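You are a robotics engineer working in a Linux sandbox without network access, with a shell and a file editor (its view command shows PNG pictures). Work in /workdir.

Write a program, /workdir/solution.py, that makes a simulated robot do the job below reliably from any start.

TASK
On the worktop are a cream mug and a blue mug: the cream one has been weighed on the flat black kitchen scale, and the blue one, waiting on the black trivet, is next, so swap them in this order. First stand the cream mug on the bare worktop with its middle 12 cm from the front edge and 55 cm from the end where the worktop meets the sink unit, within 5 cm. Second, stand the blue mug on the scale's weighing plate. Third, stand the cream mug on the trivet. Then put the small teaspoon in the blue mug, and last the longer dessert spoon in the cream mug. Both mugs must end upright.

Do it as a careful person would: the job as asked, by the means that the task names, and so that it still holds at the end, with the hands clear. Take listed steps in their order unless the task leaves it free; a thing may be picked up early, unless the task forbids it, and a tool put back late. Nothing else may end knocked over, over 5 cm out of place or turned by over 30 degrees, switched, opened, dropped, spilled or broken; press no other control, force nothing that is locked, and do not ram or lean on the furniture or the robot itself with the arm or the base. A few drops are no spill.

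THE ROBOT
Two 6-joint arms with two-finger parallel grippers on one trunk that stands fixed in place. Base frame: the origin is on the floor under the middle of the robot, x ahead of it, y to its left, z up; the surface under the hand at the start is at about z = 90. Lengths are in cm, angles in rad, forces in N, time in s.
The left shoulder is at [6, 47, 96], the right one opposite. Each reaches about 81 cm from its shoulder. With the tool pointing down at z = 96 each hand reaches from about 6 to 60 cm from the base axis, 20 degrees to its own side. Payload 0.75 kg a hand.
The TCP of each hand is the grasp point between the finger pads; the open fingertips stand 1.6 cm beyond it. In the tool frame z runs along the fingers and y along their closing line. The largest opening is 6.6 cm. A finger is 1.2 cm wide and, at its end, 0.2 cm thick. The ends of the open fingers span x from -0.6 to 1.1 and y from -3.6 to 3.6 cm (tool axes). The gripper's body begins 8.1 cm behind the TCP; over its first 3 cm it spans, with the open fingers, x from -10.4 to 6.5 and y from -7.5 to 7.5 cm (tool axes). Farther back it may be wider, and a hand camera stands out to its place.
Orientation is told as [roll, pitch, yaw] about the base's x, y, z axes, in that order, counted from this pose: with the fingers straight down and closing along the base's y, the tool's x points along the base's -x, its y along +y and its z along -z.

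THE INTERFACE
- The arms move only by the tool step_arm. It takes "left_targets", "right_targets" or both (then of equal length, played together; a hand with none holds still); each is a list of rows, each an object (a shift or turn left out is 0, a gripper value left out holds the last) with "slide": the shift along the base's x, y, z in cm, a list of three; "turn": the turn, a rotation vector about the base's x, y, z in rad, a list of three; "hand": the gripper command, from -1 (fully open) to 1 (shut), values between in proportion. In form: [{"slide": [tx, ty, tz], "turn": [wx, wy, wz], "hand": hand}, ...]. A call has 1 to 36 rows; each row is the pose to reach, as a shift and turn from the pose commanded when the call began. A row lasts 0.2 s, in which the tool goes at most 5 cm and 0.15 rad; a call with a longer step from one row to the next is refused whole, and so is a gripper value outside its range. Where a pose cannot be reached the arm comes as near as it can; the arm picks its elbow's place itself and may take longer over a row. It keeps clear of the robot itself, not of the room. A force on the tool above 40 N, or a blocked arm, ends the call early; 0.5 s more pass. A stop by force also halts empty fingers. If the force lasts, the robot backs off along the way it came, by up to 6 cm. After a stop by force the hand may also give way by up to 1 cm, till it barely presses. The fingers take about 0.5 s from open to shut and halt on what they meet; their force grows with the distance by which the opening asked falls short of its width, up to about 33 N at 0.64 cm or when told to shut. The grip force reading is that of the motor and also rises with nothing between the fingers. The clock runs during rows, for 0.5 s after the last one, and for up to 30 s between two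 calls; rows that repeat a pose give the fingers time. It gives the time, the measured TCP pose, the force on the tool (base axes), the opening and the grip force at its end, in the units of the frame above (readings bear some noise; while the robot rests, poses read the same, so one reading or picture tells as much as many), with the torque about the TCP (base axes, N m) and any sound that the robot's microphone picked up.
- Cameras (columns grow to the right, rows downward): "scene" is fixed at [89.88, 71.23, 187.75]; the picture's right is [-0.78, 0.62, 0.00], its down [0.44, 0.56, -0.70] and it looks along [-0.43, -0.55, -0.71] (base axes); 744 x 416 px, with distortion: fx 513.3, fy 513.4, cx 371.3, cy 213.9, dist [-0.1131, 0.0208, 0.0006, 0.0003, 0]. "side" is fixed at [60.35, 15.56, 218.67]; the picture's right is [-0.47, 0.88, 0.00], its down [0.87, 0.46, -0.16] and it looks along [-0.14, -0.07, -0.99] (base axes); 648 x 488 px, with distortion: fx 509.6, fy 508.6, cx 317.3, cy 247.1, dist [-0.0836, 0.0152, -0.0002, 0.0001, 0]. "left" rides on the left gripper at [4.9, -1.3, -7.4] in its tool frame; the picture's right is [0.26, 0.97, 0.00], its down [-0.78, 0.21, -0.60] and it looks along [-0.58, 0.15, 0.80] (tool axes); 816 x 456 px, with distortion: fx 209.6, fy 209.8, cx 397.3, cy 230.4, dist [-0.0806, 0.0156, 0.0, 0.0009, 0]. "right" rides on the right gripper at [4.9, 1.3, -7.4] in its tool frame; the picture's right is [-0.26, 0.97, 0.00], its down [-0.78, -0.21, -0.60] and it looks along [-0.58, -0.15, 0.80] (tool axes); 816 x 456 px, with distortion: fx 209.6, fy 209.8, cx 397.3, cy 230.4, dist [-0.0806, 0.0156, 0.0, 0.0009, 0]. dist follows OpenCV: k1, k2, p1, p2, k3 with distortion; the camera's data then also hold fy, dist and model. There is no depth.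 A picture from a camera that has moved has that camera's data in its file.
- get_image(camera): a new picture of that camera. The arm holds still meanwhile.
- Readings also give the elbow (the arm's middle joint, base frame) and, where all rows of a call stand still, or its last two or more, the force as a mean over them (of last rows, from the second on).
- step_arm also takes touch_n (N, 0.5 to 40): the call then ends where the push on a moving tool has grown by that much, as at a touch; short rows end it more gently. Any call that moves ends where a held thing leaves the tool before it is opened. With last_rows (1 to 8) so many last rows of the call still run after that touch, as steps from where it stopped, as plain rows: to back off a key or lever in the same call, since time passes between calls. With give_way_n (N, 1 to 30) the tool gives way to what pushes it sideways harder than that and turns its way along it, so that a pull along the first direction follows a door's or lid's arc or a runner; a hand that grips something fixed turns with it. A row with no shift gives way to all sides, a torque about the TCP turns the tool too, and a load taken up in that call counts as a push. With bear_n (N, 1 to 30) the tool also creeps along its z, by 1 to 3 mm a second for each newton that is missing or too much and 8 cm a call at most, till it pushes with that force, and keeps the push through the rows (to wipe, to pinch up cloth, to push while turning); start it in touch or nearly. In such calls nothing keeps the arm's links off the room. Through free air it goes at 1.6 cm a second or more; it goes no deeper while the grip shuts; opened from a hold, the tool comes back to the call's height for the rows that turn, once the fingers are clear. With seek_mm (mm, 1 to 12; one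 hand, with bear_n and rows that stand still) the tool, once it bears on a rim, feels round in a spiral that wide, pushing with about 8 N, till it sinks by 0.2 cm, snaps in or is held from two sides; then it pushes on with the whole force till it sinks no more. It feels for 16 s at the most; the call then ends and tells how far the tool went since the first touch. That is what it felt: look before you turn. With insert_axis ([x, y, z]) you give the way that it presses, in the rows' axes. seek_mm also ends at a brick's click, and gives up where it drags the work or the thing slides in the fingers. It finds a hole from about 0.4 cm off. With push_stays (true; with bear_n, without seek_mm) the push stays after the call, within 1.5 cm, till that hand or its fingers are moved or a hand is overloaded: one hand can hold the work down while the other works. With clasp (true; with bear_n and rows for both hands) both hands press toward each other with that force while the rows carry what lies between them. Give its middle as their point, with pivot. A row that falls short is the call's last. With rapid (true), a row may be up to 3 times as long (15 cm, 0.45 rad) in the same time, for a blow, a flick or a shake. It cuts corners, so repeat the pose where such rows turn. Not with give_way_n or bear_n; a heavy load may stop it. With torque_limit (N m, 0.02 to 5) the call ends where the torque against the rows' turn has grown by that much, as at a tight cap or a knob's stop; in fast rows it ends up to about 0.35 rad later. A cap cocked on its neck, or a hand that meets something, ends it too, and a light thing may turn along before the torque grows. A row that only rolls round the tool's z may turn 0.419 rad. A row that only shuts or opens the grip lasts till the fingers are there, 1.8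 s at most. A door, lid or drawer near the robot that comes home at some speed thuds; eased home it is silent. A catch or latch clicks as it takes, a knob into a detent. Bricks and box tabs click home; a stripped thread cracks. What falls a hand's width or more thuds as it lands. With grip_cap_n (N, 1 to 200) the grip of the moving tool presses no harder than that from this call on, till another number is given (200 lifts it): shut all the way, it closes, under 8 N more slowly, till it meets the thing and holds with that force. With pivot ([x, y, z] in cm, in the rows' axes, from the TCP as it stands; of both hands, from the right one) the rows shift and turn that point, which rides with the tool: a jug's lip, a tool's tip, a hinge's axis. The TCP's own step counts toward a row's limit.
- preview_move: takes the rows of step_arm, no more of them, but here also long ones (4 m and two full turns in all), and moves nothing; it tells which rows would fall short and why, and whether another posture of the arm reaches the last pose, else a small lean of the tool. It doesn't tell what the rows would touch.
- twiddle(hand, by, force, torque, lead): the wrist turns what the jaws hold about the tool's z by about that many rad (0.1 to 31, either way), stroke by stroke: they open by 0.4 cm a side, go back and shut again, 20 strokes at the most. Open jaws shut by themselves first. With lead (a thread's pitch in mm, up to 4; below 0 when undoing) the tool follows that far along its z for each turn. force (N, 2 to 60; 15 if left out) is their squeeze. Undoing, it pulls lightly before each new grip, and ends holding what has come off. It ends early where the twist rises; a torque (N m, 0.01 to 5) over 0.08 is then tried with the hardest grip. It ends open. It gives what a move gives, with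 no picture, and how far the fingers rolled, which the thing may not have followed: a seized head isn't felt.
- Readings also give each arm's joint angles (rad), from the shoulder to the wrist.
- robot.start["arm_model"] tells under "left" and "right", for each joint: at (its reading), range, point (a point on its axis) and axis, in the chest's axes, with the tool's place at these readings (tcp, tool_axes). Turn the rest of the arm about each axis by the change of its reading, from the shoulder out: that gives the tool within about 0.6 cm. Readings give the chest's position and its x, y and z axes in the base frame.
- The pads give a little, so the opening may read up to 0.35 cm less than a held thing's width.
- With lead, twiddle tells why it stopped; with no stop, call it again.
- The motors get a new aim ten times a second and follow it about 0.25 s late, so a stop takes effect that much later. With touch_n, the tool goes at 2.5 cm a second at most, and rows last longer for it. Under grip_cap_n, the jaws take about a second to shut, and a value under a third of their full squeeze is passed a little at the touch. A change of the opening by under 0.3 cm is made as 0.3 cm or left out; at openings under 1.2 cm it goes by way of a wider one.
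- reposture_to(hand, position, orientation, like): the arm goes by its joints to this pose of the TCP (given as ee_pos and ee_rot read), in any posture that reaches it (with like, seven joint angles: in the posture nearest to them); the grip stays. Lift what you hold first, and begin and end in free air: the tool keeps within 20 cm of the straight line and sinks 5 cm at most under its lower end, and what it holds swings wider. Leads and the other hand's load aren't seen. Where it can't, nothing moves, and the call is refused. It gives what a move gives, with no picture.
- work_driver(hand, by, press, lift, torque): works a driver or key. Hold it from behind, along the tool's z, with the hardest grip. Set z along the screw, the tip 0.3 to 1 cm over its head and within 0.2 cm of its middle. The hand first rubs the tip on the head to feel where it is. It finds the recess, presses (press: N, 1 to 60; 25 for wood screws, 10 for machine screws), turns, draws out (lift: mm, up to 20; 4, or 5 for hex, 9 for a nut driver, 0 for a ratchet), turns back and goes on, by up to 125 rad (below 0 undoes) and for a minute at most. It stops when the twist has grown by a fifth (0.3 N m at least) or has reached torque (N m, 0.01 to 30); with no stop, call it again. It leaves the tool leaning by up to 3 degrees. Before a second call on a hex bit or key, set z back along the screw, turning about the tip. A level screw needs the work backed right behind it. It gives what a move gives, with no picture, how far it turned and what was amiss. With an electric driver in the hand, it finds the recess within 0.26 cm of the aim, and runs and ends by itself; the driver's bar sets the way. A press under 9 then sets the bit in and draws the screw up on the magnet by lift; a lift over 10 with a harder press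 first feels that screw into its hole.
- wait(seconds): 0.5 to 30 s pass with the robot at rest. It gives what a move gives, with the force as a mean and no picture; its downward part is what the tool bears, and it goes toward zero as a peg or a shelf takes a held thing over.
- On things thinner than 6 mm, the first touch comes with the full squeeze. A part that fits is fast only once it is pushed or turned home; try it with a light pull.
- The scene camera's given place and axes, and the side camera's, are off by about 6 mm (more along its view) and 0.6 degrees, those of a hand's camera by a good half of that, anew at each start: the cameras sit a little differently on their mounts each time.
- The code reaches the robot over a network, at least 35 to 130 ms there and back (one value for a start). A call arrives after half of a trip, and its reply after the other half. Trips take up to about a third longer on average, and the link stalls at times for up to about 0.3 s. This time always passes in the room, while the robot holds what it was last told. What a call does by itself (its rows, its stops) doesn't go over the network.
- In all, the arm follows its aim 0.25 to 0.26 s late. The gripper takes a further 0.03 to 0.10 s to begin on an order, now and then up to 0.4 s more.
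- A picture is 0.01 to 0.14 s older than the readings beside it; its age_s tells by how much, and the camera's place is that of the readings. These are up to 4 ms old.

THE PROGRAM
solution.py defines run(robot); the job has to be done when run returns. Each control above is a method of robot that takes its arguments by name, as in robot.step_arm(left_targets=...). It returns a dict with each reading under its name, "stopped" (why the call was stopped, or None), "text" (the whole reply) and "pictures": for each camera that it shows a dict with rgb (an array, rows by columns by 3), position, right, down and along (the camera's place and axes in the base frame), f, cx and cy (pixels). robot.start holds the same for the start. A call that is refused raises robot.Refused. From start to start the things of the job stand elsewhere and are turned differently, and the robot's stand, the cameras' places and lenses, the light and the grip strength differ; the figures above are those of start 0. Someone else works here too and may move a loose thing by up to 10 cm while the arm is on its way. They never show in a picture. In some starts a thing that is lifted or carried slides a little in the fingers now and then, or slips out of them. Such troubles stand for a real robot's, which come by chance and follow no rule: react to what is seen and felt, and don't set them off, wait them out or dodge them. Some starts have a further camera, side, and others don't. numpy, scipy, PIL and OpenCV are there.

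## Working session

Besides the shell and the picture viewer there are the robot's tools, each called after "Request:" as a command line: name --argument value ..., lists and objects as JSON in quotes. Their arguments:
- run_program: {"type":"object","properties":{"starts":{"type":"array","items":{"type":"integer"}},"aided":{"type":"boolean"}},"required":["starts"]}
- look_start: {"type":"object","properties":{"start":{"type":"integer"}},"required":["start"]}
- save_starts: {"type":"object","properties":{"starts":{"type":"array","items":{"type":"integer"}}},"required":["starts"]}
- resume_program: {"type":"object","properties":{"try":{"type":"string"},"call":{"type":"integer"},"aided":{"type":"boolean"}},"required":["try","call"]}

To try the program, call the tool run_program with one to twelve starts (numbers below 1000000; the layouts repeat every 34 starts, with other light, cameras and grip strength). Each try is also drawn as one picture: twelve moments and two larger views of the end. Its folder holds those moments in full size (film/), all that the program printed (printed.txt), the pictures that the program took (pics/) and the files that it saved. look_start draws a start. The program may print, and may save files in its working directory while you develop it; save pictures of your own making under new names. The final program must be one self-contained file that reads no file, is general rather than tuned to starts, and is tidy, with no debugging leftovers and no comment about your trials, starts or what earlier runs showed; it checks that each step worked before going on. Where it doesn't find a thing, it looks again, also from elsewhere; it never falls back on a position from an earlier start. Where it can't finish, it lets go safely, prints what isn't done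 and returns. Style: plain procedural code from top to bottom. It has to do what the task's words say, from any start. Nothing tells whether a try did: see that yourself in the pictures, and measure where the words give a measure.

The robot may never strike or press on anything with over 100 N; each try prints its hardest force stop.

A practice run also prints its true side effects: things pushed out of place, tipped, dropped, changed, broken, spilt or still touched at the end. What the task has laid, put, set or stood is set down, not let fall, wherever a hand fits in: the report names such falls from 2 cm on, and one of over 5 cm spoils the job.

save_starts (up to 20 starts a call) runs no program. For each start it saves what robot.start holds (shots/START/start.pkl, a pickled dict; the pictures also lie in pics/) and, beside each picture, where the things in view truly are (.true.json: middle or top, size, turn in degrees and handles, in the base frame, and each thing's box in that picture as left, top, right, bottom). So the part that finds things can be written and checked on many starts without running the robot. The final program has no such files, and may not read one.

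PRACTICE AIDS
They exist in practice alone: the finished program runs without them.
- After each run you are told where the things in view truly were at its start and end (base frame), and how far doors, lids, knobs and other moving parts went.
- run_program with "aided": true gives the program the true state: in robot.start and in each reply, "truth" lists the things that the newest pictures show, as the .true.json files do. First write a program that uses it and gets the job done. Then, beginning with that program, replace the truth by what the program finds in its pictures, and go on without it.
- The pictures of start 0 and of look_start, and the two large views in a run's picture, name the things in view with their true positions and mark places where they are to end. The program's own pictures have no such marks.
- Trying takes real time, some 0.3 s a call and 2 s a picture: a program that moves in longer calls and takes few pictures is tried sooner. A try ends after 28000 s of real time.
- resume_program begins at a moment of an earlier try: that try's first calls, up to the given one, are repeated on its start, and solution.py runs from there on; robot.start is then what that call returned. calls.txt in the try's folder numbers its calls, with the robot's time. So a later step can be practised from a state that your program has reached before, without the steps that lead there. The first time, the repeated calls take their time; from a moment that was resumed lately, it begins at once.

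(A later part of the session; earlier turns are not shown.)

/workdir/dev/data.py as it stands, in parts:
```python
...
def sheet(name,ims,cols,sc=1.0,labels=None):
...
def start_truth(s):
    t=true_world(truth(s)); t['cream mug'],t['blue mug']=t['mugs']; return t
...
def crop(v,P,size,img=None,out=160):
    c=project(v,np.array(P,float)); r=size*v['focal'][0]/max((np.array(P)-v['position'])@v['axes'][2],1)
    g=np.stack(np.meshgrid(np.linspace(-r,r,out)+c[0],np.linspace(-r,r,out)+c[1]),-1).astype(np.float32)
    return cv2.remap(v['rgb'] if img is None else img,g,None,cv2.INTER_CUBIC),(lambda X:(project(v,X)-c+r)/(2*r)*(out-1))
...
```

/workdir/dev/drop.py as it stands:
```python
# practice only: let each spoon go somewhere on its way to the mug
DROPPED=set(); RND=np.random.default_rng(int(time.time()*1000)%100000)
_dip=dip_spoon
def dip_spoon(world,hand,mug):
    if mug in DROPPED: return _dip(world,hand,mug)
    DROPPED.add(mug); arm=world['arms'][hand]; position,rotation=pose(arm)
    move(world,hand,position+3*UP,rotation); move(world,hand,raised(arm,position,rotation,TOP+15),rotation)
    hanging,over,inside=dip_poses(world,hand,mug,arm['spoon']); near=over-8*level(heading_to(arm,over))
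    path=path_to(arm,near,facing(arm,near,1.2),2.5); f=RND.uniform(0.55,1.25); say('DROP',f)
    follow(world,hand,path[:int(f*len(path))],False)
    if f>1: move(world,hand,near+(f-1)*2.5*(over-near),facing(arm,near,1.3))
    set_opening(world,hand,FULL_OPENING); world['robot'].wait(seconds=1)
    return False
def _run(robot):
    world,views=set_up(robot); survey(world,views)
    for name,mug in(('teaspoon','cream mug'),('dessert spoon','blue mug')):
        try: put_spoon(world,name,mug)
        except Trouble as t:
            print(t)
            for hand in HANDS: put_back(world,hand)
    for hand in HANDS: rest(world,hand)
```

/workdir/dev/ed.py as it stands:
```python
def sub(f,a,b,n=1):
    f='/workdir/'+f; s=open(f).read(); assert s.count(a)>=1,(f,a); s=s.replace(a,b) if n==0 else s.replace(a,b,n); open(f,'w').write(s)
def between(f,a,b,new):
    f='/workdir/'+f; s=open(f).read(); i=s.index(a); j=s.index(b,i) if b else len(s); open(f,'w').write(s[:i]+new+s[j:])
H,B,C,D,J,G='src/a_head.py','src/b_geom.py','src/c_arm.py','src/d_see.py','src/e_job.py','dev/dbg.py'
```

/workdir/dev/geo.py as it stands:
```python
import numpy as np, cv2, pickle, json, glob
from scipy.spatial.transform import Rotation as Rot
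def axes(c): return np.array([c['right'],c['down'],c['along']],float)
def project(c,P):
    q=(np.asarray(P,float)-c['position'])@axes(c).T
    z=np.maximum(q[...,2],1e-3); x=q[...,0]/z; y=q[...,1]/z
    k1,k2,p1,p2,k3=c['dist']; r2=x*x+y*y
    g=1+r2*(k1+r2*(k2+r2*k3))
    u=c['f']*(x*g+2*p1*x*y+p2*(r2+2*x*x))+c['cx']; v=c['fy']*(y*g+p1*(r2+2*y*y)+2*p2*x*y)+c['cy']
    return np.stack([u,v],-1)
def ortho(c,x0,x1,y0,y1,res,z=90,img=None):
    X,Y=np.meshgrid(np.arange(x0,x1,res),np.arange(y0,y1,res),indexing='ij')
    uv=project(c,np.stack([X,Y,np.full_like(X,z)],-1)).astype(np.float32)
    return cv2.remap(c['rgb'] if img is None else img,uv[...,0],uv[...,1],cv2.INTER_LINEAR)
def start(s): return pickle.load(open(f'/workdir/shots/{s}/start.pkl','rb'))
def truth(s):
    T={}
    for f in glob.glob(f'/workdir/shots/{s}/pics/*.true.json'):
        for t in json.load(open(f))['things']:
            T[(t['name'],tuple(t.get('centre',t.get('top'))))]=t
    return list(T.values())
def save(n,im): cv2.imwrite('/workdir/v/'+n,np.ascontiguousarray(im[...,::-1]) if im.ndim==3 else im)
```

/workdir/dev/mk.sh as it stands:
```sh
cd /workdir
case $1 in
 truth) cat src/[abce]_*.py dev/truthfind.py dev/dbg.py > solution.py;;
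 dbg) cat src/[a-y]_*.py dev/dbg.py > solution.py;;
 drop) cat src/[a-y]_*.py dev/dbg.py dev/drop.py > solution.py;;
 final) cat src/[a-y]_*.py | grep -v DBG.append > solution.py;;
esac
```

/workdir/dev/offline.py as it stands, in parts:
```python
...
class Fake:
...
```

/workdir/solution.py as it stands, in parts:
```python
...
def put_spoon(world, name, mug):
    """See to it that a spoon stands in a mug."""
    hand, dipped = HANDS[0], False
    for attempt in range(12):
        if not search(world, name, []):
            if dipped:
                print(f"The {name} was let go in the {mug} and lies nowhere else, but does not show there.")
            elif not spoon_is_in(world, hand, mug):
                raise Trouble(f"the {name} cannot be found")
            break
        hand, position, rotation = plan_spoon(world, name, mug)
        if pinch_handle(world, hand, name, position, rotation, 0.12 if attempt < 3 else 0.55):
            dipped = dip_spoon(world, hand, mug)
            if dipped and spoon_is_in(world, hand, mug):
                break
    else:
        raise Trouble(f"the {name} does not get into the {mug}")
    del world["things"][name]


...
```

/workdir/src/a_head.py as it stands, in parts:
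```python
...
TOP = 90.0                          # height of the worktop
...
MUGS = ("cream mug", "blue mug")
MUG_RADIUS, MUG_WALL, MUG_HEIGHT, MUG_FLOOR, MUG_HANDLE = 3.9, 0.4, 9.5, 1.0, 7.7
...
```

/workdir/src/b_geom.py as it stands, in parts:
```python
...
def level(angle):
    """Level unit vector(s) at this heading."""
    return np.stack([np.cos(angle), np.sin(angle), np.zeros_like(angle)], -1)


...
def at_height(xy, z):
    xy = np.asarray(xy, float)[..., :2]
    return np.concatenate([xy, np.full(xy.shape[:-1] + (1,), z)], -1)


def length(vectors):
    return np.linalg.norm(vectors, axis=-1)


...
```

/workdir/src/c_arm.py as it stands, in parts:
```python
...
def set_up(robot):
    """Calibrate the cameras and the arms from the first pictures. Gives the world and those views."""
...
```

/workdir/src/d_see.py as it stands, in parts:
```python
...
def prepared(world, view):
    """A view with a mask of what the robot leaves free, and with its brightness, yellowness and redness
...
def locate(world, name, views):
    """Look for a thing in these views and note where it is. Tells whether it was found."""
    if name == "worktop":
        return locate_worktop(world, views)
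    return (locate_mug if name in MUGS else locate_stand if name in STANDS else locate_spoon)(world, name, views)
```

```bash
cd /workdir/dev && cat > e3.py <<'E'
from ed import *
sub(J,'    del world["things"][name]\n','    world["things"].pop(name, None)\n')
E
python e3.py && sh mk.sh final && python lint.py; cd ..; awk 'length>120' solution.py; grep -n -i "dbg\|debug\|trial\|start [0-9]\|open(\|pickle\|truth\|TODO" solution.py; grep -n -B3 -A1 "^# -----" solution.py | grep -c "^[0-9]*-$"; python - <<'E'
import re
s=open('/workdir/solution.py').read()
print([s[:m.start()].count('\n')+1 for m in re.finditer(r'\n\n\n\n',s)])
print([s[:m.start()].count('\n')+1 for m in re.finditer(r'[^\n]\n\n?(def|class) ',s) if not s[s.rfind('\n',0,m.start())+1:].startswith('#')])
print([s[:m.start()].count('\n')+1 for m in re.finditer(r'[^\n]\n\n?# ----',s)])
E
```

```text
unused top ['run']
['turn', 'force', 'left', 'fy', 'standing the cream mug on the trivet', 'finding the things', 'ij', 'slide', 'the place on the worktop is not free', 'chest position', 'standing the blue mug on the scale', 'standing the cream mug on the worktop', 'putting the teaspoon in the blue mug', 'putting the dessert spoon in the cream mug', 'down', 'checking that the mugs still stand right', 'cy', 'text', 'cx', 'along', 'axis', 'point']
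1512 lines
102:        trials = np.r_[best, around + spread * random.standard_normal(around.shape)]
103:        scores = score(trials)
104:        best, spread = trials[np.argsort(-scores)[:len(best) // 3 + 1]], spread * 0.6
258:            trial = dict(zip(names, vector.reshape(-1, 6)))
259:            place = {name: given[name]["position"] + trial[name][3:] for name in names}
263:                gap = (on_worktop(place[name], own @ turn(trial[name][:3]).T)
264:                       - on_worktop(place["scene"], other @ turn(trial["scene"][:3]).T))
266:            for name, x in trial.items():
24
[]
[]
[]
```

Request:
run_program --starts '[1000,1001,1002,1003,1004,1005,1006,1007,1008,1009,1010,1011]'

```text
start 1000: the program ran to its end; ended at 289 s after 174 calls; force stops 0; side effects: none; picture: runs/034_start1000/film.png
truly, at the start (base frame, cm): mug middle [49.8, 4.0, 96.5], turned -90.0 degrees; clear worktop end top [55.0, 24.0, 90.0], turned -90.0 degrees; mug middle [50.0, -14.0, 96.5], turned -90.0 degrees; kitchen scale pan top [49.8, 5.8, 91.8], turned -90.0 degrees; trivet top [50.0, -12.2, 91.8], turned -90.0 degrees; teaspoon middle [25.1, 20.3, 90.7], turned 80.0 degrees; spoon middle [34.1, -23.3, 90.9], turned -68.0 degrees; kitchen scale tare button middle [39.4, 0.3, 91.9], slid to -0.0 (shut 0.0, open 0.2); trivet middle [50.0, -12.2, 90.9], turned -90.0 degrees; kitchen scale middle [48.0, 5.8, 90.9], turned -90.0 degrees
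truly, at the end (base frame, cm): mug middle [49.4, -13.5, 96.5], turned -126.0 degrees; clear worktop end top [55.0, 24.0, 90.0], turned -90.0 degrees; mug middle [49.3, 3.1, 96.5], turned -71.0 degrees; kitchen scale pan top [49.8, 5.8, 91.8], turned -90.0 degrees; trivet top [50.0, -12.2, 91.8], turned -90.0 degrees; teaspoon middle [50.5, 3.2, 99.0], turned 137.0 degrees; spoon middle [52.8, -10.6, 100.0], turned -145.0 degrees; new carbon filter middle [63.0, -55.0, 90.3], its own corners [[45.1, -29.0, 90.4], [45.2, -81.2, 90.4], [80.9, -81.2, 90.4], [81.0, -28.9, 90.4]], 100% lying open; new grease filter middle [63.0, -55.0, 90.1], its own corners [[45.1, -29.0, 90.1], [45.2, -81.2, 90.1], [80.9, -81.2, 90.1], [80.9, -28.9, 90.1]], 100% lying open; top drawer unit drawer middle [45.7, -57.7, 77.8], slid to 0.0 (shut 0.0, open 47.5)
truly, parts that move: kitchen scale tare button slides from 0 (shut) to 2 (open) mm: -0 at the start, -0 to -0 on the way, -0 at the end; top drawer unit drawer slides from 0 (shut) to 475 (open) mm: 0 at the start, 0 to 0 on the way, 0 at the end

start 1001: the program ran to its end; ended at 309 s after 186 calls; force stops 0; side effects: none; picture: runs/034_start1001/film.png
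truly, at the start (base frame, cm): mug middle [54.8, 9.0, 96.5], turned -90.0 degrees; clear worktop end top [60.0, 29.0, 90.0], turned -90.0 degrees; mug middle [55.0, -9.0, 96.5], turned -90.0 degrees; kitchen scale pan top [54.8, 10.8, 91.8], turned -90.0 degrees; trivet top [55.0, -7.2, 91.8], turned -90.0 degrees; teaspoon middle [40.6, 26.1, 90.7], turned 143.0 degrees; spoon middle [35.0, -30.2, 90.9], turned 149.0 degrees; top drawer unit drawer middle [50.7, -52.7, 77.8], slid to 0.0 (shut 0.0, open 47.5)
truly, at the end (base frame, cm): mug middle [54.6, -8.3, 96.5], turned -112.0 degrees; clear worktop end top [60.0, 29.0, 90.0], turned -90.0 degrees; mug middle [56.7, 9.4, 96.5], turned -36.0 degrees; kitchen scale pan top [54.8, 10.8, 91.8], turned -90.0 degrees; trivet top [55.0, -7.2, 91.8], turned -90.0 degrees; teaspoon middle [57.2, 8.9, 99.1], turned 148.0 degrees; spoon middle [57.3, -4.9, 100.0], turned -139.0 degrees; top drawer unit drawer middle [50.7, -52.7, 77.8], slid to 0.0 (shut 0.0, open 47.5); new carbon filter middle [68.0, -50.0, 90.3], its own corners [[50.1, -24.0, 90.4], [50.2, -76.2, 90.4], [85.9, -76.2, 90.4], [86.0, -23.9, 90.4]], 100% lying open; new grease filter middle [68.0, -50.0, 90.1], its own corners [[50.1, -24.0, 90.1], [50.2, -76.2, 90.1], [85.9, -76.2, 90.1], [85.9, -23.9, 90.1]], 100% lying open
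truly, parts that move: top drawer unit drawer slides from 0 (shut) to 475 (open) mm: 0 at the start, 0 to 0 on the way, 0 at the end; kitchen scale tare button slides from 0 (shut) to 2 (open) mm: -0 at the start, -0 to -0 on the way, -0 at the end

start 1002: the program ran to its end; ended at 312 s after 202 calls; force stops 0; side effects: none; picture: runs/034_start1002/film.png
truly, at the start (base frame, cm): mug middle [49.8, 8.1, 96.5], turned -90.0 degrees; clear worktop end top [55.0, 24.0, 90.0], turned -90.0 degrees; mug middle [50.0, -9.9, 96.5], turned -90.0 degrees; kitchen scale pan top [49.8, 9.9, 91.8], turned -90.0 degrees; trivet top [50.0, -8.1, 91.8], turned -90.0 degrees; teaspoon middle [38.1, 27.0, 90.7], turned -163.0 degrees; spoon middle [33.2, -31.1, 90.9], turned -169.0 degrees; kitchen scale tare button middle [39.4, 4.4, 91.9], slid to -0.0 (shut 0.0, open 0.2); kitchen scale middle [48.0, 9.9, 90.9], turned -90.0 degrees; new carbon filter middle [63.0, -55.0, 90.3], its own corners [[45.1, -29.0, 90.4], [45.2, -81.2, 90.4], [80.9, -81.2, 90.4], [81.0, -28.9, 90.4]], 100% lying open; top drawer unit drawer middle [45.7, -57.7, 77.8], slid to 0.0 (shut 0.0, open 47.5); new grease filter middle [63.0, -55.0, 90.1], its own corners [[45.1, -29.0, 90.1], [45.2, -81.2, 90.1], [80.9, -81.2, 90.1], [80.9, -28.9, 90.1]], 100% lying open; trivet middle [50.0, -8.1, 90.9], turned -90.0 degrees
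truly, at the end (base frame, cm): mug middle [49.6, -9.6, 96.5], turned -125.0 degrees; clear worktop end top [55.0, 24.0, 90.0], turned -90.0 degrees; mug middle [51.3, 7.9, 96.5], turned -62.0 degrees; kitchen scale pan top [49.8, 9.9, 91.8], turned -90.0 degrees; trivet top [50.0, -8.1, 91.8], turned -90.0 degrees; teaspoon middle [52.3, 7.7, 99.2], turned 140.0 degrees; spoon middle [52.8, -6.5, 100.1], turned -141.0 degrees; new carbon filter middle [63.0, -55.0, 90.3], its own corners [[45.1, -29.0, 90.4], [45.2, -81.2, 90.4], [80.9, -81.2, 90.4], [81.0, -28.9, 90.4]], 100% lying open; new grease filter middle [63.0, -55.0, 90.1], its own corners [[45.1, -29.0, 90.1], [45.2, -81.2, 90.1], [80.9, -81.2, 90.1], [80.9, -28.9, 90.1]], 100% lying open; top drawer unit drawer middle [45.7, -57.7, 77.8], slid to 0.0 (shut 0.0, open 47.5)
truly, parts that move: kitchen scale tare button slides from 0 (shut) to 2 (open) mm: -0 at the start, -0 to -0 on the way, -0 at the end; top drawer unit drawer slides from 0 (shut) to 475 (open) mm: 0 at the start, 0 to 0 on the way, 0 at the end

start 1003: the program ran to its end; ended at 262 s after 162 calls; force stops 0; side effects: none; picture: runs/034_start1003/film.png
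truly, at the start (base frame, cm): mug middle [49.8, 7.5, 96.5], turned -90.0 degrees; clear worktop end top [55.0, 24.0, 90.0], turned -90.0 degrees; mug middle [50.0, -10.5, 96.5], turned -90.0 degrees; kitchen scale pan top [49.8, 9.3, 91.8], turned -90.0 degrees; trivet top [50.0, -8.7, 91.8], turned -90.0 degrees; teaspoon middle [34.4, 27.0, 90.7], turned 14.0 degrees; spoon middle [29.0, -25.4, 90.9], turned -37.0 degrees; new carbon filter middle [63.0, -55.0, 90.3], its own corners [[45.1, -29.0, 90.4], [45.2, -81.2, 90.4], [80.9, -81.2, 90.4], [81.0, -28.9, 90.4]], 100% lying open; top drawer unit drawer middle [45.7, -57.7, 77.8], slid to 0.0 (shut 0.0, open 47.5); new grease filter middle [63.0, -55.0, 90.1], its own corners [[45.1, -29.0, 90.1], [45.2, -81.2, 90.1], [80.9, -81.2, 90.1], [80.9, -28.9, 90.1]], 100% lying open
truly, at the end (base frame, cm): mug middle [50.5, -8.5, 96.5], turned -99.0 degrees; clear worktop end top [55.0, 24.0, 90.0], turned -90.0 degrees; mug middle [48.9, 5.7, 96.5], turned -75.0 degrees; kitchen scale pan top [49.8, 9.3, 91.8], turned -90.0 degrees; trivet top [50.0, -8.7, 91.8], turned -90.0 degrees; teaspoon middle [50.2, 5.9, 99.0], turned 136.0 degrees; spoon middle [52.9, -5.2, 100.0], turned -139.0 degrees; new carbon filter middle [63.0, -55.0, 90.3], its own corners [[45.1, -29.0, 90.4], [45.2, -81.2, 90.4], [80.9, -81.2, 90.4], [81.0, -28.9, 90.4]], 100% lying open; new grease filter middle [63.0, -55.0, 90.1], its own corners [[45.1, -29.0, 90.1], [45.2, -81.2, 90.1], [80.9, -81.2, 90.1], [80.9, -28.9, 90.1]], 100% lying open; top drawer unit drawer middle [45.7, -57.7, 77.8], slid to 0.0 (shut 0.0, open 47.5)
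truly, parts that move: top drawer unit drawer slides from 0 (shut) to 475 (open) mm: 0 at the start, 0 to 0 on the way, 0 at the end; kitchen scale tare button slides from 0 (shut) to 2 (open) mm: -0 at the start, -0 to -0 on the way, -0 at the end

start 1004: the program ran to its end; ended at 286 s after 166 calls; force stops 0; side effects: none; picture: runs/034_start1004/film.png
truly, at the start (base frame, cm): mug middle [49.8, 8.5, 96.5], turned -90.0 degrees; clear worktop end top [55.0, 24.0, 90.0], turned -90.0 degrees; mug middle [50.0, -9.5, 96.5], turned -90.0 degrees; kitchen scale pan top [49.8, 10.3, 91.8], turned -90.0 degrees; trivet top [50.0, -7.7, 91.8], turned -90.0 degrees; teaspoon middle [26.3, 25.1, 90.7], turned -105.0 degrees; spoon middle [33.5, -31.2, 90.9], turned 8.0 degrees; new carbon filter middle [63.0, -55.0, 90.3], its own corners [[45.1, -29.0, 90.4], [45.2, -81.2, 90.4], [80.9, -81.2, 90.4], [81.0, -28.9, 90.4]], 100% lying open; top drawer unit drawer middle [45.7, -57.7, 77.8], slid to 0.0 (shut 0.0, open 47.5); new grease filter middle [63.0, -55.0, 90.1], its own corners [[45.1, -29.0, 90.1], [45.2, -81.2, 90.1], [80.9, -81.2, 90.1], [80.9, -28.9, 90.1]], 100% lying open
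truly, at the end (base frame, cm): mug middle [49.5, -8.9, 96.5], turned -126.0 degrees; clear worktop end top [55.0, 24.0, 90.0], turned -90.0 degrees; mug middle [48.8, 7.5, 96.5], turned -65.0 degrees; kitchen scale pan top [49.8, 10.3, 91.8], turned -90.0 degrees; trivet top [50.0, -7.7, 91.8], turned -90.0 degrees; teaspoon middle [49.7, 7.5, 99.0], turned 137.0 degrees; spoon middle [52.6, -5.8, 100.1], turned -135.0 degrees; new carbon filter middle [63.0, -55.0, 90.3], its own corners [[45.1, -29.0, 90.4], [45.2, -81.2, 90.4], [80.9, -81.2, 90.4], [81.0, -28.9, 90.4]], 100% lying open; new grease filter middle [63.0, -55.0, 90.1], its own corners [[45.1, -29.0, 90.1], [45.2, -81.2, 90.1], [80.9, -81.2, 90.1], [80.9, -28.9, 90.1]], 100% lying open; top drawer unit drawer middle [45.7, -57.7, 77.8], slid to 0.0 (shut 0.0, open 47.5)
truly, parts that move: top drawer unit drawer slides from 0 (shut) to 475 (open) mm: 0 at the start, 0 to 0 on the way, 0 at the end; kitchen scale tare button slides from 0 (shut) to 2 (open) mm: -0 at the start, -0 to -0 on the way, -0 at the end

start 1005: the program ran to its end; ended at 249 s after 155 calls; force stops 0; side effects: none; picture: runs/034_start1005/film.png
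truly, at the start (base frame, cm): mug middle [49.8, 6.8, 96.5], turned -90.0 degrees; clear worktop end top [55.0, 14.0, 90.0], turned -90.0 degrees; mug middle [50.0, -11.2, 96.5], turned -90.0 degrees; kitchen scale pan top [49.8, 8.6, 91.8], turned -90.0 degrees; trivet top [50.0, -9.4, 91.8], turned -90.0 degrees; teaspoon middle [31.0, 21.2, 90.7], turned 73.0 degrees; spoon middle [31.0, -26.0, 90.9], turned -110.0 degrees; kitchen scale tare button middle [39.4, 3.1, 91.9], slid to -0.0 (shut 0.0, open 0.2); trivet middle [50.0, -9.4, 90.9], turned -90.0 degrees; kitchen scale middle [48.0, 8.6, 90.9], turned -90.0 degrees
truly, at the end (base frame, cm): mug middle [49.6, -10.7, 96.5], turned -124.0 degrees; clear worktop end top [55.0, 14.0, 90.0], turned -90.0 degrees; mug middle [49.0, 5.4, 96.5], turned -77.0 degrees; kitchen scale pan top [49.8, 8.6, 91.8], turned -90.0 degrees; trivet top [50.0, -9.4, 91.8], turned -90.0 degrees; teaspoon middle [50.7, 5.8, 99.1], turned 139.0 degrees; spoon middle [52.7, -7.6, 100.0], turned -143.0 degrees; new carbon filter middle [63.0, -65.0, 90.3], its own corners [[45.1, -39.0, 90.4], [45.2, -91.2, 90.4], [80.9, -91.2, 90.4], [81.0, -38.9, 90.4]], 100% lying open; new grease filter middle [63.0, -65.0, 90.1], its own corners [[45.1, -39.0, 90.1], [45.2, -91.2, 90.1], [80.9, -91.2, 90.1], [80.9, -38.9, 90.1]], 100% lying open
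truly, parts that move: kitchen scale tare button slides from 0 (shut) to 2 (open) mm: -0 at the start, -0 to -0 on the way, -0 at the end

start 1006: the program ran to its end; ended at 312 s after 189 calls; force stops 0; side effects: none; picture: runs/034_start1006/film.png
truly, at the start (base frame, cm): mug middle [54.8, 8.4, 96.5], turned -90.0 degrees; clear worktop end top [60.0, 29.0, 90.0], turned -90.0 degrees; mug middle [55.0, -9.6, 96.5], turned -90.0 degrees; kitchen scale pan top [54.8, 10.2, 91.8], turned -90.0 degrees; trivet top [55.0, -7.8, 91.8], turned -90.0 degrees; teaspoon middle [35.7, 29.8, 90.7], turned 156.0 degrees; spoon middle [33.7, -25.2, 90.9], turned 59.0 degrees; kitchen scale tare button middle [44.4, 4.7, 91.9], slid to -0.0 (shut 0.0, open 0.2); kitchen scale middle [53.0, 10.2, 90.9], turned -90.0 degrees; top drawer unit drawer middle [50.7, -52.7, 77.8], slid to 0.0 (shut 0.0, open 47.5)
truly, at the end (base frame, cm): mug middle [55.3, -8.6, 96.5], turned -106.0 degrees; clear worktop end top [60.0, 29.0, 90.0], turned -90.0 degrees; mug middle [56.5, 8.4, 96.5], turned -47.0 degrees; kitchen scale pan top [54.8, 10.2, 91.8], turned -90.0 degrees; trivet top [55.0, -7.8, 91.8], turned -90.0 degrees; teaspoon middle [57.2, 8.3, 99.0], turned 141.0 degrees; spoon middle [58.8, -4.8, 101.0], turned -139.0 degrees; top drawer unit drawer middle [50.7, -52.7, 77.8], slid to 0.0 (shut 0.0, open 47.5); new carbon filter middle [68.0, -50.0, 90.3], its own corners [[50.1, -24.0, 90.4], [50.2, -76.2, 90.4], [85.9, -76.2, 90.4], [86.0, -23.9, 90.4]], 100% lying open
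truly, parts that move: kitchen scale tare button slides from 0 (shut) to 2 (open) mm: -0 at the start, -0 to -0 on the way, -0 at the end; top drawer unit drawer slides from 0 (shut) to 475 (open) mm: 0 at the start, 0 to 0 on the way, 0 at the end

start 1007: the program ran to its end; ended at 324 s after 206 calls; force stops 0; side effects: none; picture: runs/034_start1007/film.png
truly, at the start (base frame, cm): mug middle [49.8, 1.4, 96.5], turned -90.0 degrees; clear worktop end top [55.0, 9.0, 90.0], turned -90.0 degrees; mug middle [50.0, -16.6, 96.5], turned -90.0 degrees; kitchen scale pan top [49.8, 3.2, 91.8], turned -90.0 degrees; trivet top [50.0, -14.8, 91.8], turned -90.0 degrees; teaspoon middle [36.0, 18.8, 90.7], turned 42.0 degrees; spoon middle [34.0, -36.3, 90.9], turned 15.0 degrees; kitchen scale tare button middle [39.4, -2.3, 91.9], slid to -0.0 (shut 0.0, open 0.2); trivet middle [50.0, -14.8, 90.9], turned -90.0 degrees; kitchen scale middle [48.0, 3.2, 90.9], turned -90.0 degrees
truly, at the end (base frame, cm): mug middle [49.9, -16.0, 96.5], turned -114.0 degrees; clear worktop end top [55.0, 9.0, 90.0], turned -90.0 degrees; mug middle [49.8, 0.6, 96.5], turned -72.0 degrees; kitchen scale pan top [49.8, 3.2, 91.8], turned -90.0 degrees; trivet top [50.0, -14.8, 91.8], turned -90.0 degrees; teaspoon middle [51.1, 0.2, 99.2], turned 131.0 degrees; spoon middle [52.8, -12.8, 100.0], turned -142.0 degrees; trivet middle [50.0, -14.8, 90.9], turned -90.0 degrees
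truly, parts that move: kitchen scale tare button slides from 0 (shut) to 2 (open) mm: -0 at the start, -0 to -0 on the way, -0 at the end

start 1008: the program ran to its end; ended at 266 s after 160 calls; force stops 1, the hardest at 40 N; side effects: none; picture: runs/034_start1008/film.png
truly, at the start (base frame, cm): mug middle [54.8, -4.2, 96.5], turned -90.0 degrees; clear worktop end top [60.0, 14.0, 90.0], turned -90.0 degrees; mug middle [55.0, -22.2, 96.5], turned -90.0 degrees; kitchen scale pan top [54.8, -2.4, 91.8], turned -90.0 degrees; trivet top [55.0, -20.4, 91.8], turned -90.0 degrees; teaspoon middle [32.0, 20.3, 90.7], turned 55.0 degrees; spoon middle [32.3, -39.2, 90.9], turned 94.0 degrees; kitchen scale tare button middle [44.4, -7.9, 91.9], slid to -0.0 (shut 0.0, open 0.2); trivet middle [55.0, -20.4, 90.9], turned -90.0 degrees; kitchen scale middle [53.0, -2.4, 90.9], turned -90.0 degrees
truly, at the end (base frame, cm): mug middle [55.9, -21.5, 96.5], turned -90.0 degrees; clear worktop end top [60.0, 14.0, 90.0], turned -90.0 degrees; mug middle [54.7, -4.3, 96.5], turned -78.0 degrees; kitchen scale pan top [54.8, -2.4, 91.8], turned -90.0 degrees; trivet top [55.0, -20.4, 91.8], turned -90.0 degrees; teaspoon middle [56.5, -4.5, 99.3], turned 132.0 degrees; spoon middle [58.4, -18.9, 100.1], turned -154.0 degrees; trivet middle [55.0, -20.4, 90.9], turned -90.0 degrees
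truly, parts that move: kitchen scale tare button slides from 0 (shut) to 2 (open) mm: -0 at the start, -0 to -0 on the way, -0 at the end; top drawer unit drawer slides from 0 (shut) to 475 (open) mm: 0 at the start, 0 to 0 on the way, 0 at the end

start 1009: the program ran to its end; ended at 257 s after 157 calls; force stops 0; side effects: none; picture: runs/034_start1009/film.png
truly, at the start (base frame, cm): mug middle [49.8, 7.7, 96.5], turned -90.0 degrees; clear worktop end top [55.0, 14.0, 90.0], turned -90.0 degrees; mug middle [50.0, -10.3, 96.5], turned -90.0 degrees; kitchen scale pan top [49.8, 9.5, 91.8], turned -90.0 degrees; trivet top [50.0, -8.5, 91.8], turned -90.0 degrees; teaspoon middle [28.3, 27.4, 90.7], turned 134.0 degrees; spoon middle [30.8, -29.7, 90.9], turned -53.0 degrees
truly, at the end (base frame, cm): mug middle [49.5, -10.1, 96.5], turned -122.0 degrees; clear worktop end top [55.0, 14.0, 90.0], turned -90.0 degrees; mug middle [49.3, 6.1, 96.5], turned -70.0 degrees; kitchen scale pan top [49.8, 9.5, 91.8], turned -90.0 degrees; trivet top [50.0, -8.5, 91.8], turned -90.0 degrees; teaspoon middle [50.2, 6.2, 98.9], turned 138.0 degrees; spoon middle [52.6, -7.0, 100.1], turned -137.0 degrees; new carbon filter middle [63.0, -65.0, 90.3], its own corners [[45.1, -39.0, 90.4], [45.2, -91.2, 90.4], [80.9, -91.2, 90.4], [81.0, -38.9, 90.4]], 100% lying open; new grease filter middle [63.0, -65.0, 90.1], its own corners [[45.1, -39.0, 90.1], [45.2, -91.2, 90.1], [80.9, -91.2, 90.1], [80.9, -38.9, 90.1]], 100% lying open
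truly, parts that move: kitchen scale tare button slides from 0 (shut) to 2 (open) mm: -0 at the start, -0 to -0 on the way, -0 at the end; left pan cupboard door turns from 0 (shut) to 94 (open) degrees: 0 at the start, 0 to 0 on the way, 0 at the end

start 1010: the program ran to its end; ended at 261 s after 160 calls; force stops 0; side effects: none; picture: runs/034_start1010/film.png
truly, at the start (base frame, cm): mug middle [54.8, 6.4, 96.5], turned -90.0 degrees; clear worktop end top [60.0, 14.0, 90.0], turned -90.0 degrees; mug middle [55.0, -11.6, 96.5], turned -90.0 degrees; kitchen scale pan top [54.8, 8.2, 91.8], turned -90.0 degrees; trivet top [55.0, -9.8, 91.8], turned -90.0 degrees; teaspoon middle [34.7, 20.6, 90.7], turned -111.0 degrees; spoon middle [32.6, -28.0, 90.9], turned -80.0 degrees; kitchen scale tare button middle [44.4, 2.7, 91.9], slid to -0.0 (shut 0.0, open 0.2); trivet middle [55.0, -9.8, 90.9], turned -90.0 degrees
truly, at the end (base frame, cm): mug middle [55.7, -10.0, 96.5], turned -96.0 degrees; clear worktop end top [60.0, 14.0, 90.0], turned -90.0 degrees; mug middle [54.1, 6.0, 96.5], turned -72.0 degrees; kitchen scale pan top [54.8, 8.2, 91.8], turned -90.0 degrees; trivet top [55.0, -9.8, 91.8], turned -90.0 degrees; teaspoon middle [55.7, 6.8, 99.0], turned 137.0 degrees; spoon middle [58.1, -6.7, 100.0], turned -141.0 degrees
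truly, parts that move: kitchen scale tare button slides from 0 (shut) to 2 (open) mm: -0 at the start, -0 to -0 on the way, -0 at the end

start 1011: the program ran to its end; ended at 294 s after 174 calls; force stops 0; side effects: none; picture: runs/034_start1011/film.png
truly, at the start (base frame, cm): mug middle [49.8, 6.1, 96.5], turned -90.0 degrees; clear worktop end top [55.0, 14.0, 90.0], turned -90.0 degrees; mug middle [50.0, -11.9, 96.5], turned -90.0 degrees; kitchen scale pan top [49.8, 7.9, 91.8], turned -90.0 degrees; trivet top [50.0, -10.1, 91.8], turned -90.0 degrees; teaspoon middle [28.4, 5.9, 90.7], turned -18.0 degrees; spoon middle [35.5, -21.9, 90.9], turned 96.0 degrees
truly, at the end (base frame, cm): mug middle [49.9, -11.6, 96.5], turned -116.0 degrees; clear worktop end top [55.0, 14.0, 90.0], turned -90.0 degrees; mug middle [49.0, 4.4, 96.5], turned -76.0 degrees; kitchen scale pan top [49.8, 7.9, 91.8], turned -90.0 degrees; trivet top [50.0, -10.1, 91.8], turned -90.0 degrees; teaspoon middle [50.3, 4.5, 99.0], turned 137.0 degrees; spoon middle [52.8, -8.3, 100.1], turned -139.0 degrees; new carbon filter middle [63.0, -65.0, 90.3], its own corners [[45.1, -39.0, 90.4], [45.2, -91.2, 90.4], [80.9, -91.2, 90.4], [81.0, -38.9, 90.4]], 100% lying open; new grease filter middle [63.0, -65.0, 90.1], its own corners [[45.1, -39.0, 90.1], [45.2, -91.2, 90.1], [80.9, -91.2, 90.1], [80.9, -38.9, 90.1]], 100% lying open
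truly, parts that move: kitchen scale tare button slides from 0 (shut) to 2 (open) mm: -0 at the start, -0 to -0 on the way, -0 at the end; right pan cupboard door turns from 0 (shut) to 94 (open) degrees: 0 at the start, 0 to 0 on the way, 0 at the end
```

```bash
cd /workdir; ls runs/034_start1008 runs/034_start1008/film; ls runs/034_start1008/pics | head -30; head -c 900 runs/034_start1008/calls.txt; echo; grep -i -n "stop\|left the" runs/034_*/calls.txt | cut -c1-220; cat runs/034_*/printed.txt; cat runs/034_start1008/pics/$(ls runs/034_start1008/pics | grep scene.*json | head -1) | head -c 700; cat dev/offline.py
```

```text
runs/034_start1008:
calls.txt
film
film.png
pics
printed.txt
solution.py

runs/034_start1008/film:
00_0s.png
01_34s.png
02_49s.png
03_67s.png
04_84s.png
05_96s.png
06_116s.png
07_138s.png
08_163s.png
09_212s.png
10_247s.png
11_266s.png
000_left.json
000_left.png
000_right.json
000_right.png
000_scene.json
000_scene.png
000_side.json
000_side.png
003_left.json
003_left.png
005_right.json
005_right.png
006_scene.json
006_scene.png
007_side.json
007_side.png
013_right.json
013_right.png
017_right.json
017_right.png
033_right.json
033_right.png
034_scene.json
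034_scene.png
035_side.json
035_side.png
036_scene.json
036_scene.png
037_side.json
037_side.png
1 11.2 s step_arm
2 11.3 s get_image
3 14.6 s step_arm
4 14.8 s get_image
5 20.1 s get_image
6 20.2 s get_image
7 24.1 s step_arm
8 24.9 s step_arm
9 28.6 s step_arm
10 30.0 s step_arm
11 30.1 s get_image
12 32.5 s step_arm
13 33.6 s step_arm
14 33.7 s get_image
15 35.3 s step_arm
16 36.8 s step_arm
17 37.8 s step_arm
18 38.8 s step_arm
19 40.0 s step_arm
20 43.9 s step_arm
21 46.3 s step_arm
22 47.1 s step_arm
23 48.9 s step_arm
24 50.6 s step_arm
25 51.6 s step_arm
26 53.0 s step_arm
27 53.1 s get_image
28 53.7 s get_image
29 53.9 s get_image
30 54.7 s get_image
31 54.8 s get_image
32 56.5 s step_arm
33 58.2 s step_arm
34 61.0 s step_arm
35 62.4 s step_arm
36 62.5 s get_image
37 65.0 s step_arm
38 65.1 s get_image
39 66.8 s step_arm
40 68.2 s step_arm
41 69.2 s step_arm
42 70.7 s step_arm
43 74.2 s step_arm
44 74.3 s get_image
45 74.8 s get_image
46 75.0 s get_image
47 76.9 s step_arm

{"position": [60.02, -68.63, 190.93], "right": [0.998, 0.0629, 0.0], "down": [0.0539, -0.8562, -0.5138], "along": [-0.0323, 0.5128, -0.8579], "f": 460.7, "cx": 371.3, "cy": 213.9, "fy": 460.7, "dist": [-0.1131, 0.0208, 0.0006, 0.0003, 0], "model": "radial", "age_s": 0.118}import sys; sys.path.insert(0,'/workdir/dev')
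import glob, pickle, json
exec(''.join(open(f).read() for f in sorted(glob.glob('/workdir/src/[a-y]_*.py'))))
from geo import start, truth, save
np.set_printoptions(linewidth=200,suppress=True,precision=2)
DBG=[]; DBG2=[]
class Fake:
    def __init__(s,st): s.start=st
```

Request:
save_starts --starts '[1000,1001,1002,1003,1004,1005,1006,1007,1008,1009,1010,1011]'

```text
shots/1000: start.pkl, pics/000_scene.true.json, pics/000_right.true.json, pics/000_left.true.json, pics/000_side.true.json
shots/1001: start.pkl, pics/000_scene.true.json, pics/000_right.true.json, pics/000_left.true.json, pics/000_side.true.json
shots/1002: start.pkl, pics/000_scene.true.json, pics/000_right.true.json, pics/000_left.true.json, pics/000_side.true.json
shots/1003: start.pkl, pics/000_scene.true.json, pics/000_right.true.json, pics/000_left.true.json, pics/000_side.true.json
shots/1004: start.pkl, pics/000_scene.true.json, pics/000_right.true.json, pics/000_left.true.json, pics/000_side.true.json
shots/1005: start.pkl, pics/000_scene.true.json, pics/000_right.true.json, pics/000_left.true.json, pics/000_side.true.json
shots/1006: start.pkl, pics/000_scene.true.json, pics/000_right.true.json, pics/000_left.true.json, pics/000_side.true.json
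shots/1007: start.pkl, pics/000_scene.true.json, pics/000_right.true.json, pics/000_left.true.json, pics/000_side.true.json
shots/1008: start.pkl, pics/000_scene.true.json, pics/000_right.true.json, pics/000_left.true.json, pics/000_side.true.json
shots/1009: start.pkl, pics/000_scene.true.json, pics/000_right.true.json, pics/000_left.true.json, pics/000_side.true.json
shots/1010: start.pkl, pics/000_scene.true.json, pics/000_right.true.json, pics/000_left.true.json, pics/000_side.true.json
shots/1011: start.pkl, pics/000_scene.true.json, pics/000_right.true.json, pics/000_left.true.json, pics/000_side.true.json
```

```bash
cd /workdir/dev && cat geo.py | head -30; cat > chk.py <<'E'
from data import *
from PIL import Image
ims=[];lab=[]
for d in sorted(sum((glob.glob(f'/workdir/runs/{r}_*') for r in sys.argv[1:]),[])):
    s=int(d.split('start')[-1]); w,V=set_up(Fake(start(s))); T=start_truth(s); w['edge'],w['end']=T['edge'],T['end']; w['arms']={}
    w['things']={'scale':T.get('scale') or dict(at=T['cream mug']['at'],yaw=0.),'trivet':T.get('trivet') or dict(at=T['blue mug']['at'],yaw=0.),'cream mug':T['cream mug'],'blue mug':T['blue mug']}
    goal=np.array([T['edge']+12,T['end']-55]); seq=[]; best=None
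    for f in sorted(glob.glob(d+'/pics/*scene.png')):
        n=int(f.split('/')[-1][:3]); fs={'scene':f,'side':f'{d}/pics/{n+1:03d}_side.png'}
        vs=[prepared(w,dict(w['fixed'][k],rgb=np.array(Image.open(p).convert('RGB')))) for k,p in fs.items() if os.path.exists(p)]
        st=[]
        for m in MUGS:
            ok=locate(w,m,vs); a=w['things'][m]['at']
            st.append('?' if not ok else 'S' if length(a-w['things']['scale']['at'])<4.5 else 'T' if length(a-w['things']['trivet']['at'])<4.5 else 'w')
        st=''.join(st)
        if '?' not in st and st not in seq[-1:]: seq.append(st)
        if st=='wT': m=w['things']['cream mug']; best=(length(m['at'][:2]-goal),length((m['at']+1.85*level(m['yaw']))[:2]-goal),vs[0])
    print(s,seq,best and np.round(best[:2],1))
    if best:
        im,to=crop(best[2],[*goal+[8,0],94],24,out=300); im=im.copy()
        cv2.polylines(im,[to(at_height(goal+5*level(np.linspace(0,6.28,40))[:,:2],TOP+MUG_HEIGHT)).astype(np.int32)],True,(255,0,0),1); ims.append(im); lab.append(s)
sheet('a.png',ims,4,labels=lab)
E
python chk.py 034
```

```text
import numpy as np, cv2, pickle, json, glob
from scipy.spatial.transform import Rotation as Rot
def axes(c): return np.array([c['right'],c['down'],c['along']],float)
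def project(c,P):
    q=(np.asarray(P,float)-c['position'])@axes(c).T
    z=np.maximum(q[...,2],1e-3); x=q[...,0]/z; y=q[...,1]/z
    k1,k2,p1,p2,k3=c['dist']; r2=x*x+y*y
    g=1+r2*(k1+r2*(k2+r2*k3))
    u=c['f']*(x*g+2*p1*x*y+p2*(r2+2*x*x))+c['cx']; v=c['fy']*(y*g+p1*(r2+2*y*y)+2*p2*x*y)+c['cy']
    return np.stack([u,v],-1)
def ortho(c,x0,x1,y0,y1,res,z=90,img=None):
    X,Y=np.meshgrid(np.arange(x0,x1,res),np.arange(y0,y1,res),indexing='ij')
    uv=project(c,np.stack([X,Y,np.full_like(X,z)],-1)).astype(np.float32)
    return cv2.remap(c['rgb'] if img is None else img,uv[...,0],uv[...,1],cv2.INTER_LINEAR)
def start(s): return pickle.load(open(f'/workdir/shots/{s}/start.pkl','rb'))
def truth(s):
    T={}
    for f in glob.glob(f'/workdir/shots/{s}/pics/*.true.json'):
        for t in json.load(open(f))['things']:
            T[(t['name'],tuple(t.get('centre',t.get('top'))))]=t
    return list(T.values())
def save(n,im): cv2.imwrite('/workdir/v/'+n,np.ascontiguousarray(im[...,::-1]) if im.ndim==3 else im)
1000 ['ST', 'wT', 'wS', 'TS'] [2.4 3.3]
1001 ['ST', 'wT', 'ww', 'wS', 'TS'] [2.5 3.1]
1002 ['ST', 'wT', 'ww', 'wS', 'TS'] [2.3 3.3]
1003 ['ST', 'wT', 'wS', 'TS'] [2.7 3.6]
1004 ['ST', 'wT', 'wS', 'TS'] [2.8 3.3]
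1005 ['ST', 'wS', 'TS'] None
1006 ['ST', 'wT', 'ww', 'wS', 'TS'] [2.7 3.2]
1007 ['ST', 'wT', 'ww', 'wS', 'TS'] [0.5 2.3]
1008 ['ST', 'wT', 'wS', 'TS'] [2.6 2.4]
1009 ['ST', 'wT', 'wS', 'TS'] [0.4 2.3]
1010 ['ST', 'wT', 'wS', 'TS'] [0.6 2. ]
1011 ['ST', 'wT', 'wS', 'TS'] [0.6 2.4]
```

View /workdir/v/a.png

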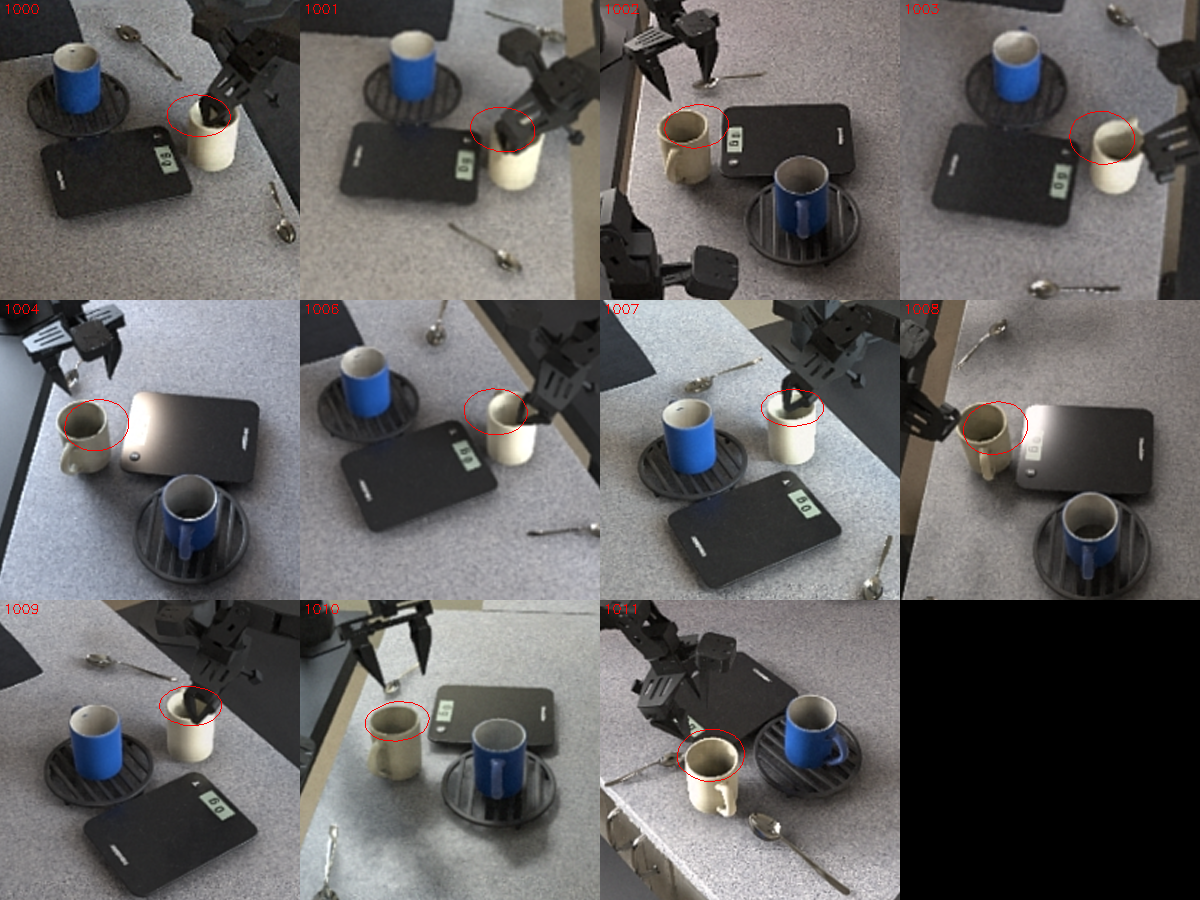

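View /workdir/runs/034_start1005/film.png

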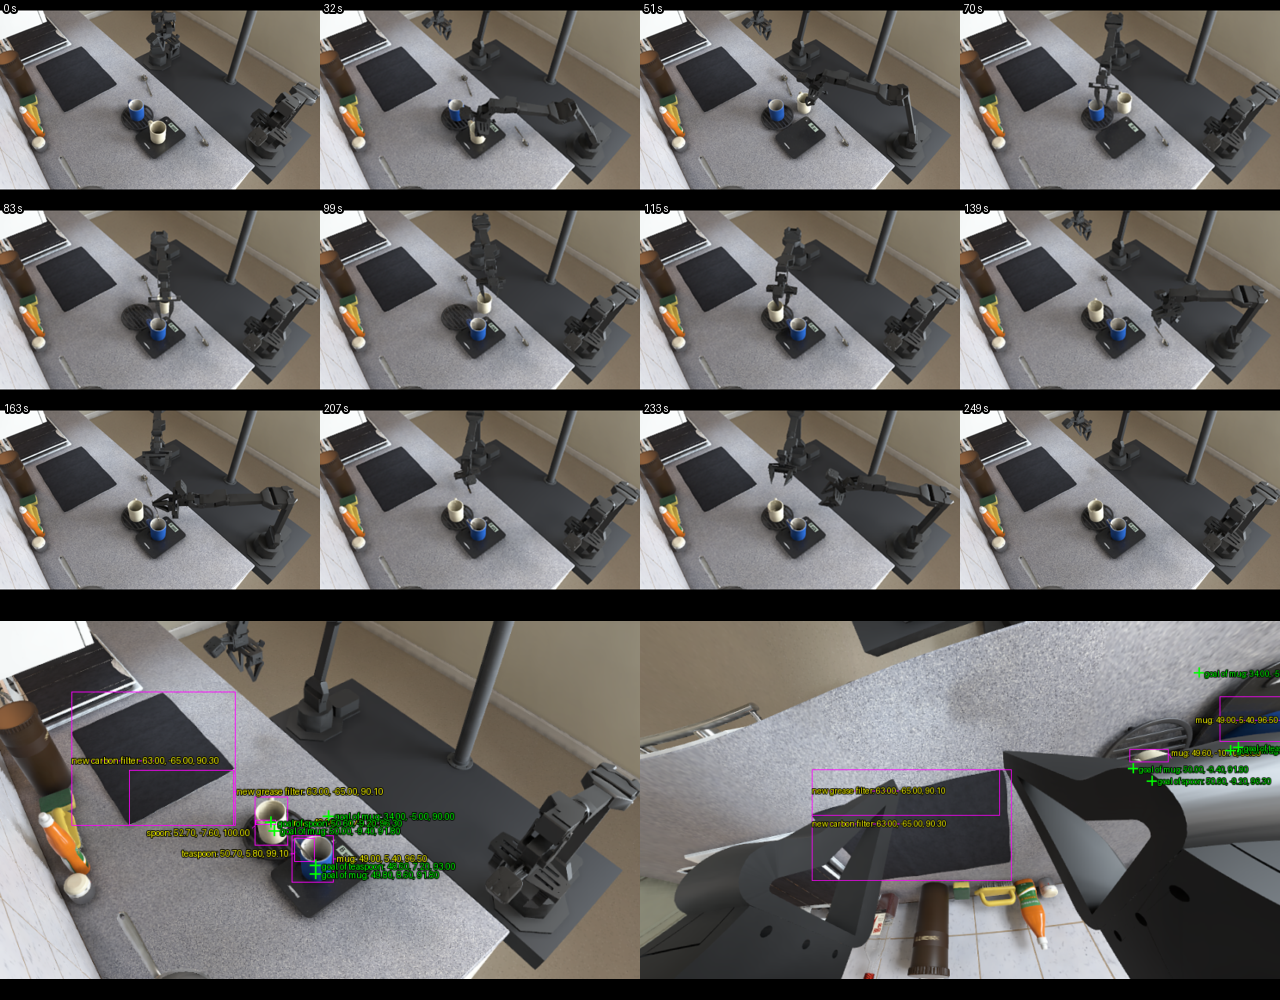

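```bash
cd /workdir/dev && sed -i "s/if st=='wT': m=/if st=='wT' or st=='wS' and not best: m=/" chk.py && cat > flow.py <<'E'
from data import *
from PIL import Image
ims=[];lab=[]
for r in sys.argv[1:]:
    d=f'/workdir/runs/{r}'; s=int(d.split('start')[-1]); w,V=set_up(Fake(start(s))); T=start_truth(s)
    for f in sorted(glob.glob(d+'/pics/*scene.png'))[1:]:
        v=dict(w['fixed']['scene'],rgb=np.array(Image.open(f).convert('RGB')))
        ims.append(crop(v,T['blue mug']['at']+[-8,9,0],30,out=190)[0]); lab.append(f'{s} {f.split("/")[-1][:3]}')
sheet('a.png',ims,7,labels=lab)
E
python chk.py 034 | grep 1005; python flow.py 034_start1002 034_start1007
```

```text
1005 ['ST', 'wS', 'TS'] [0.2 2. ]
```

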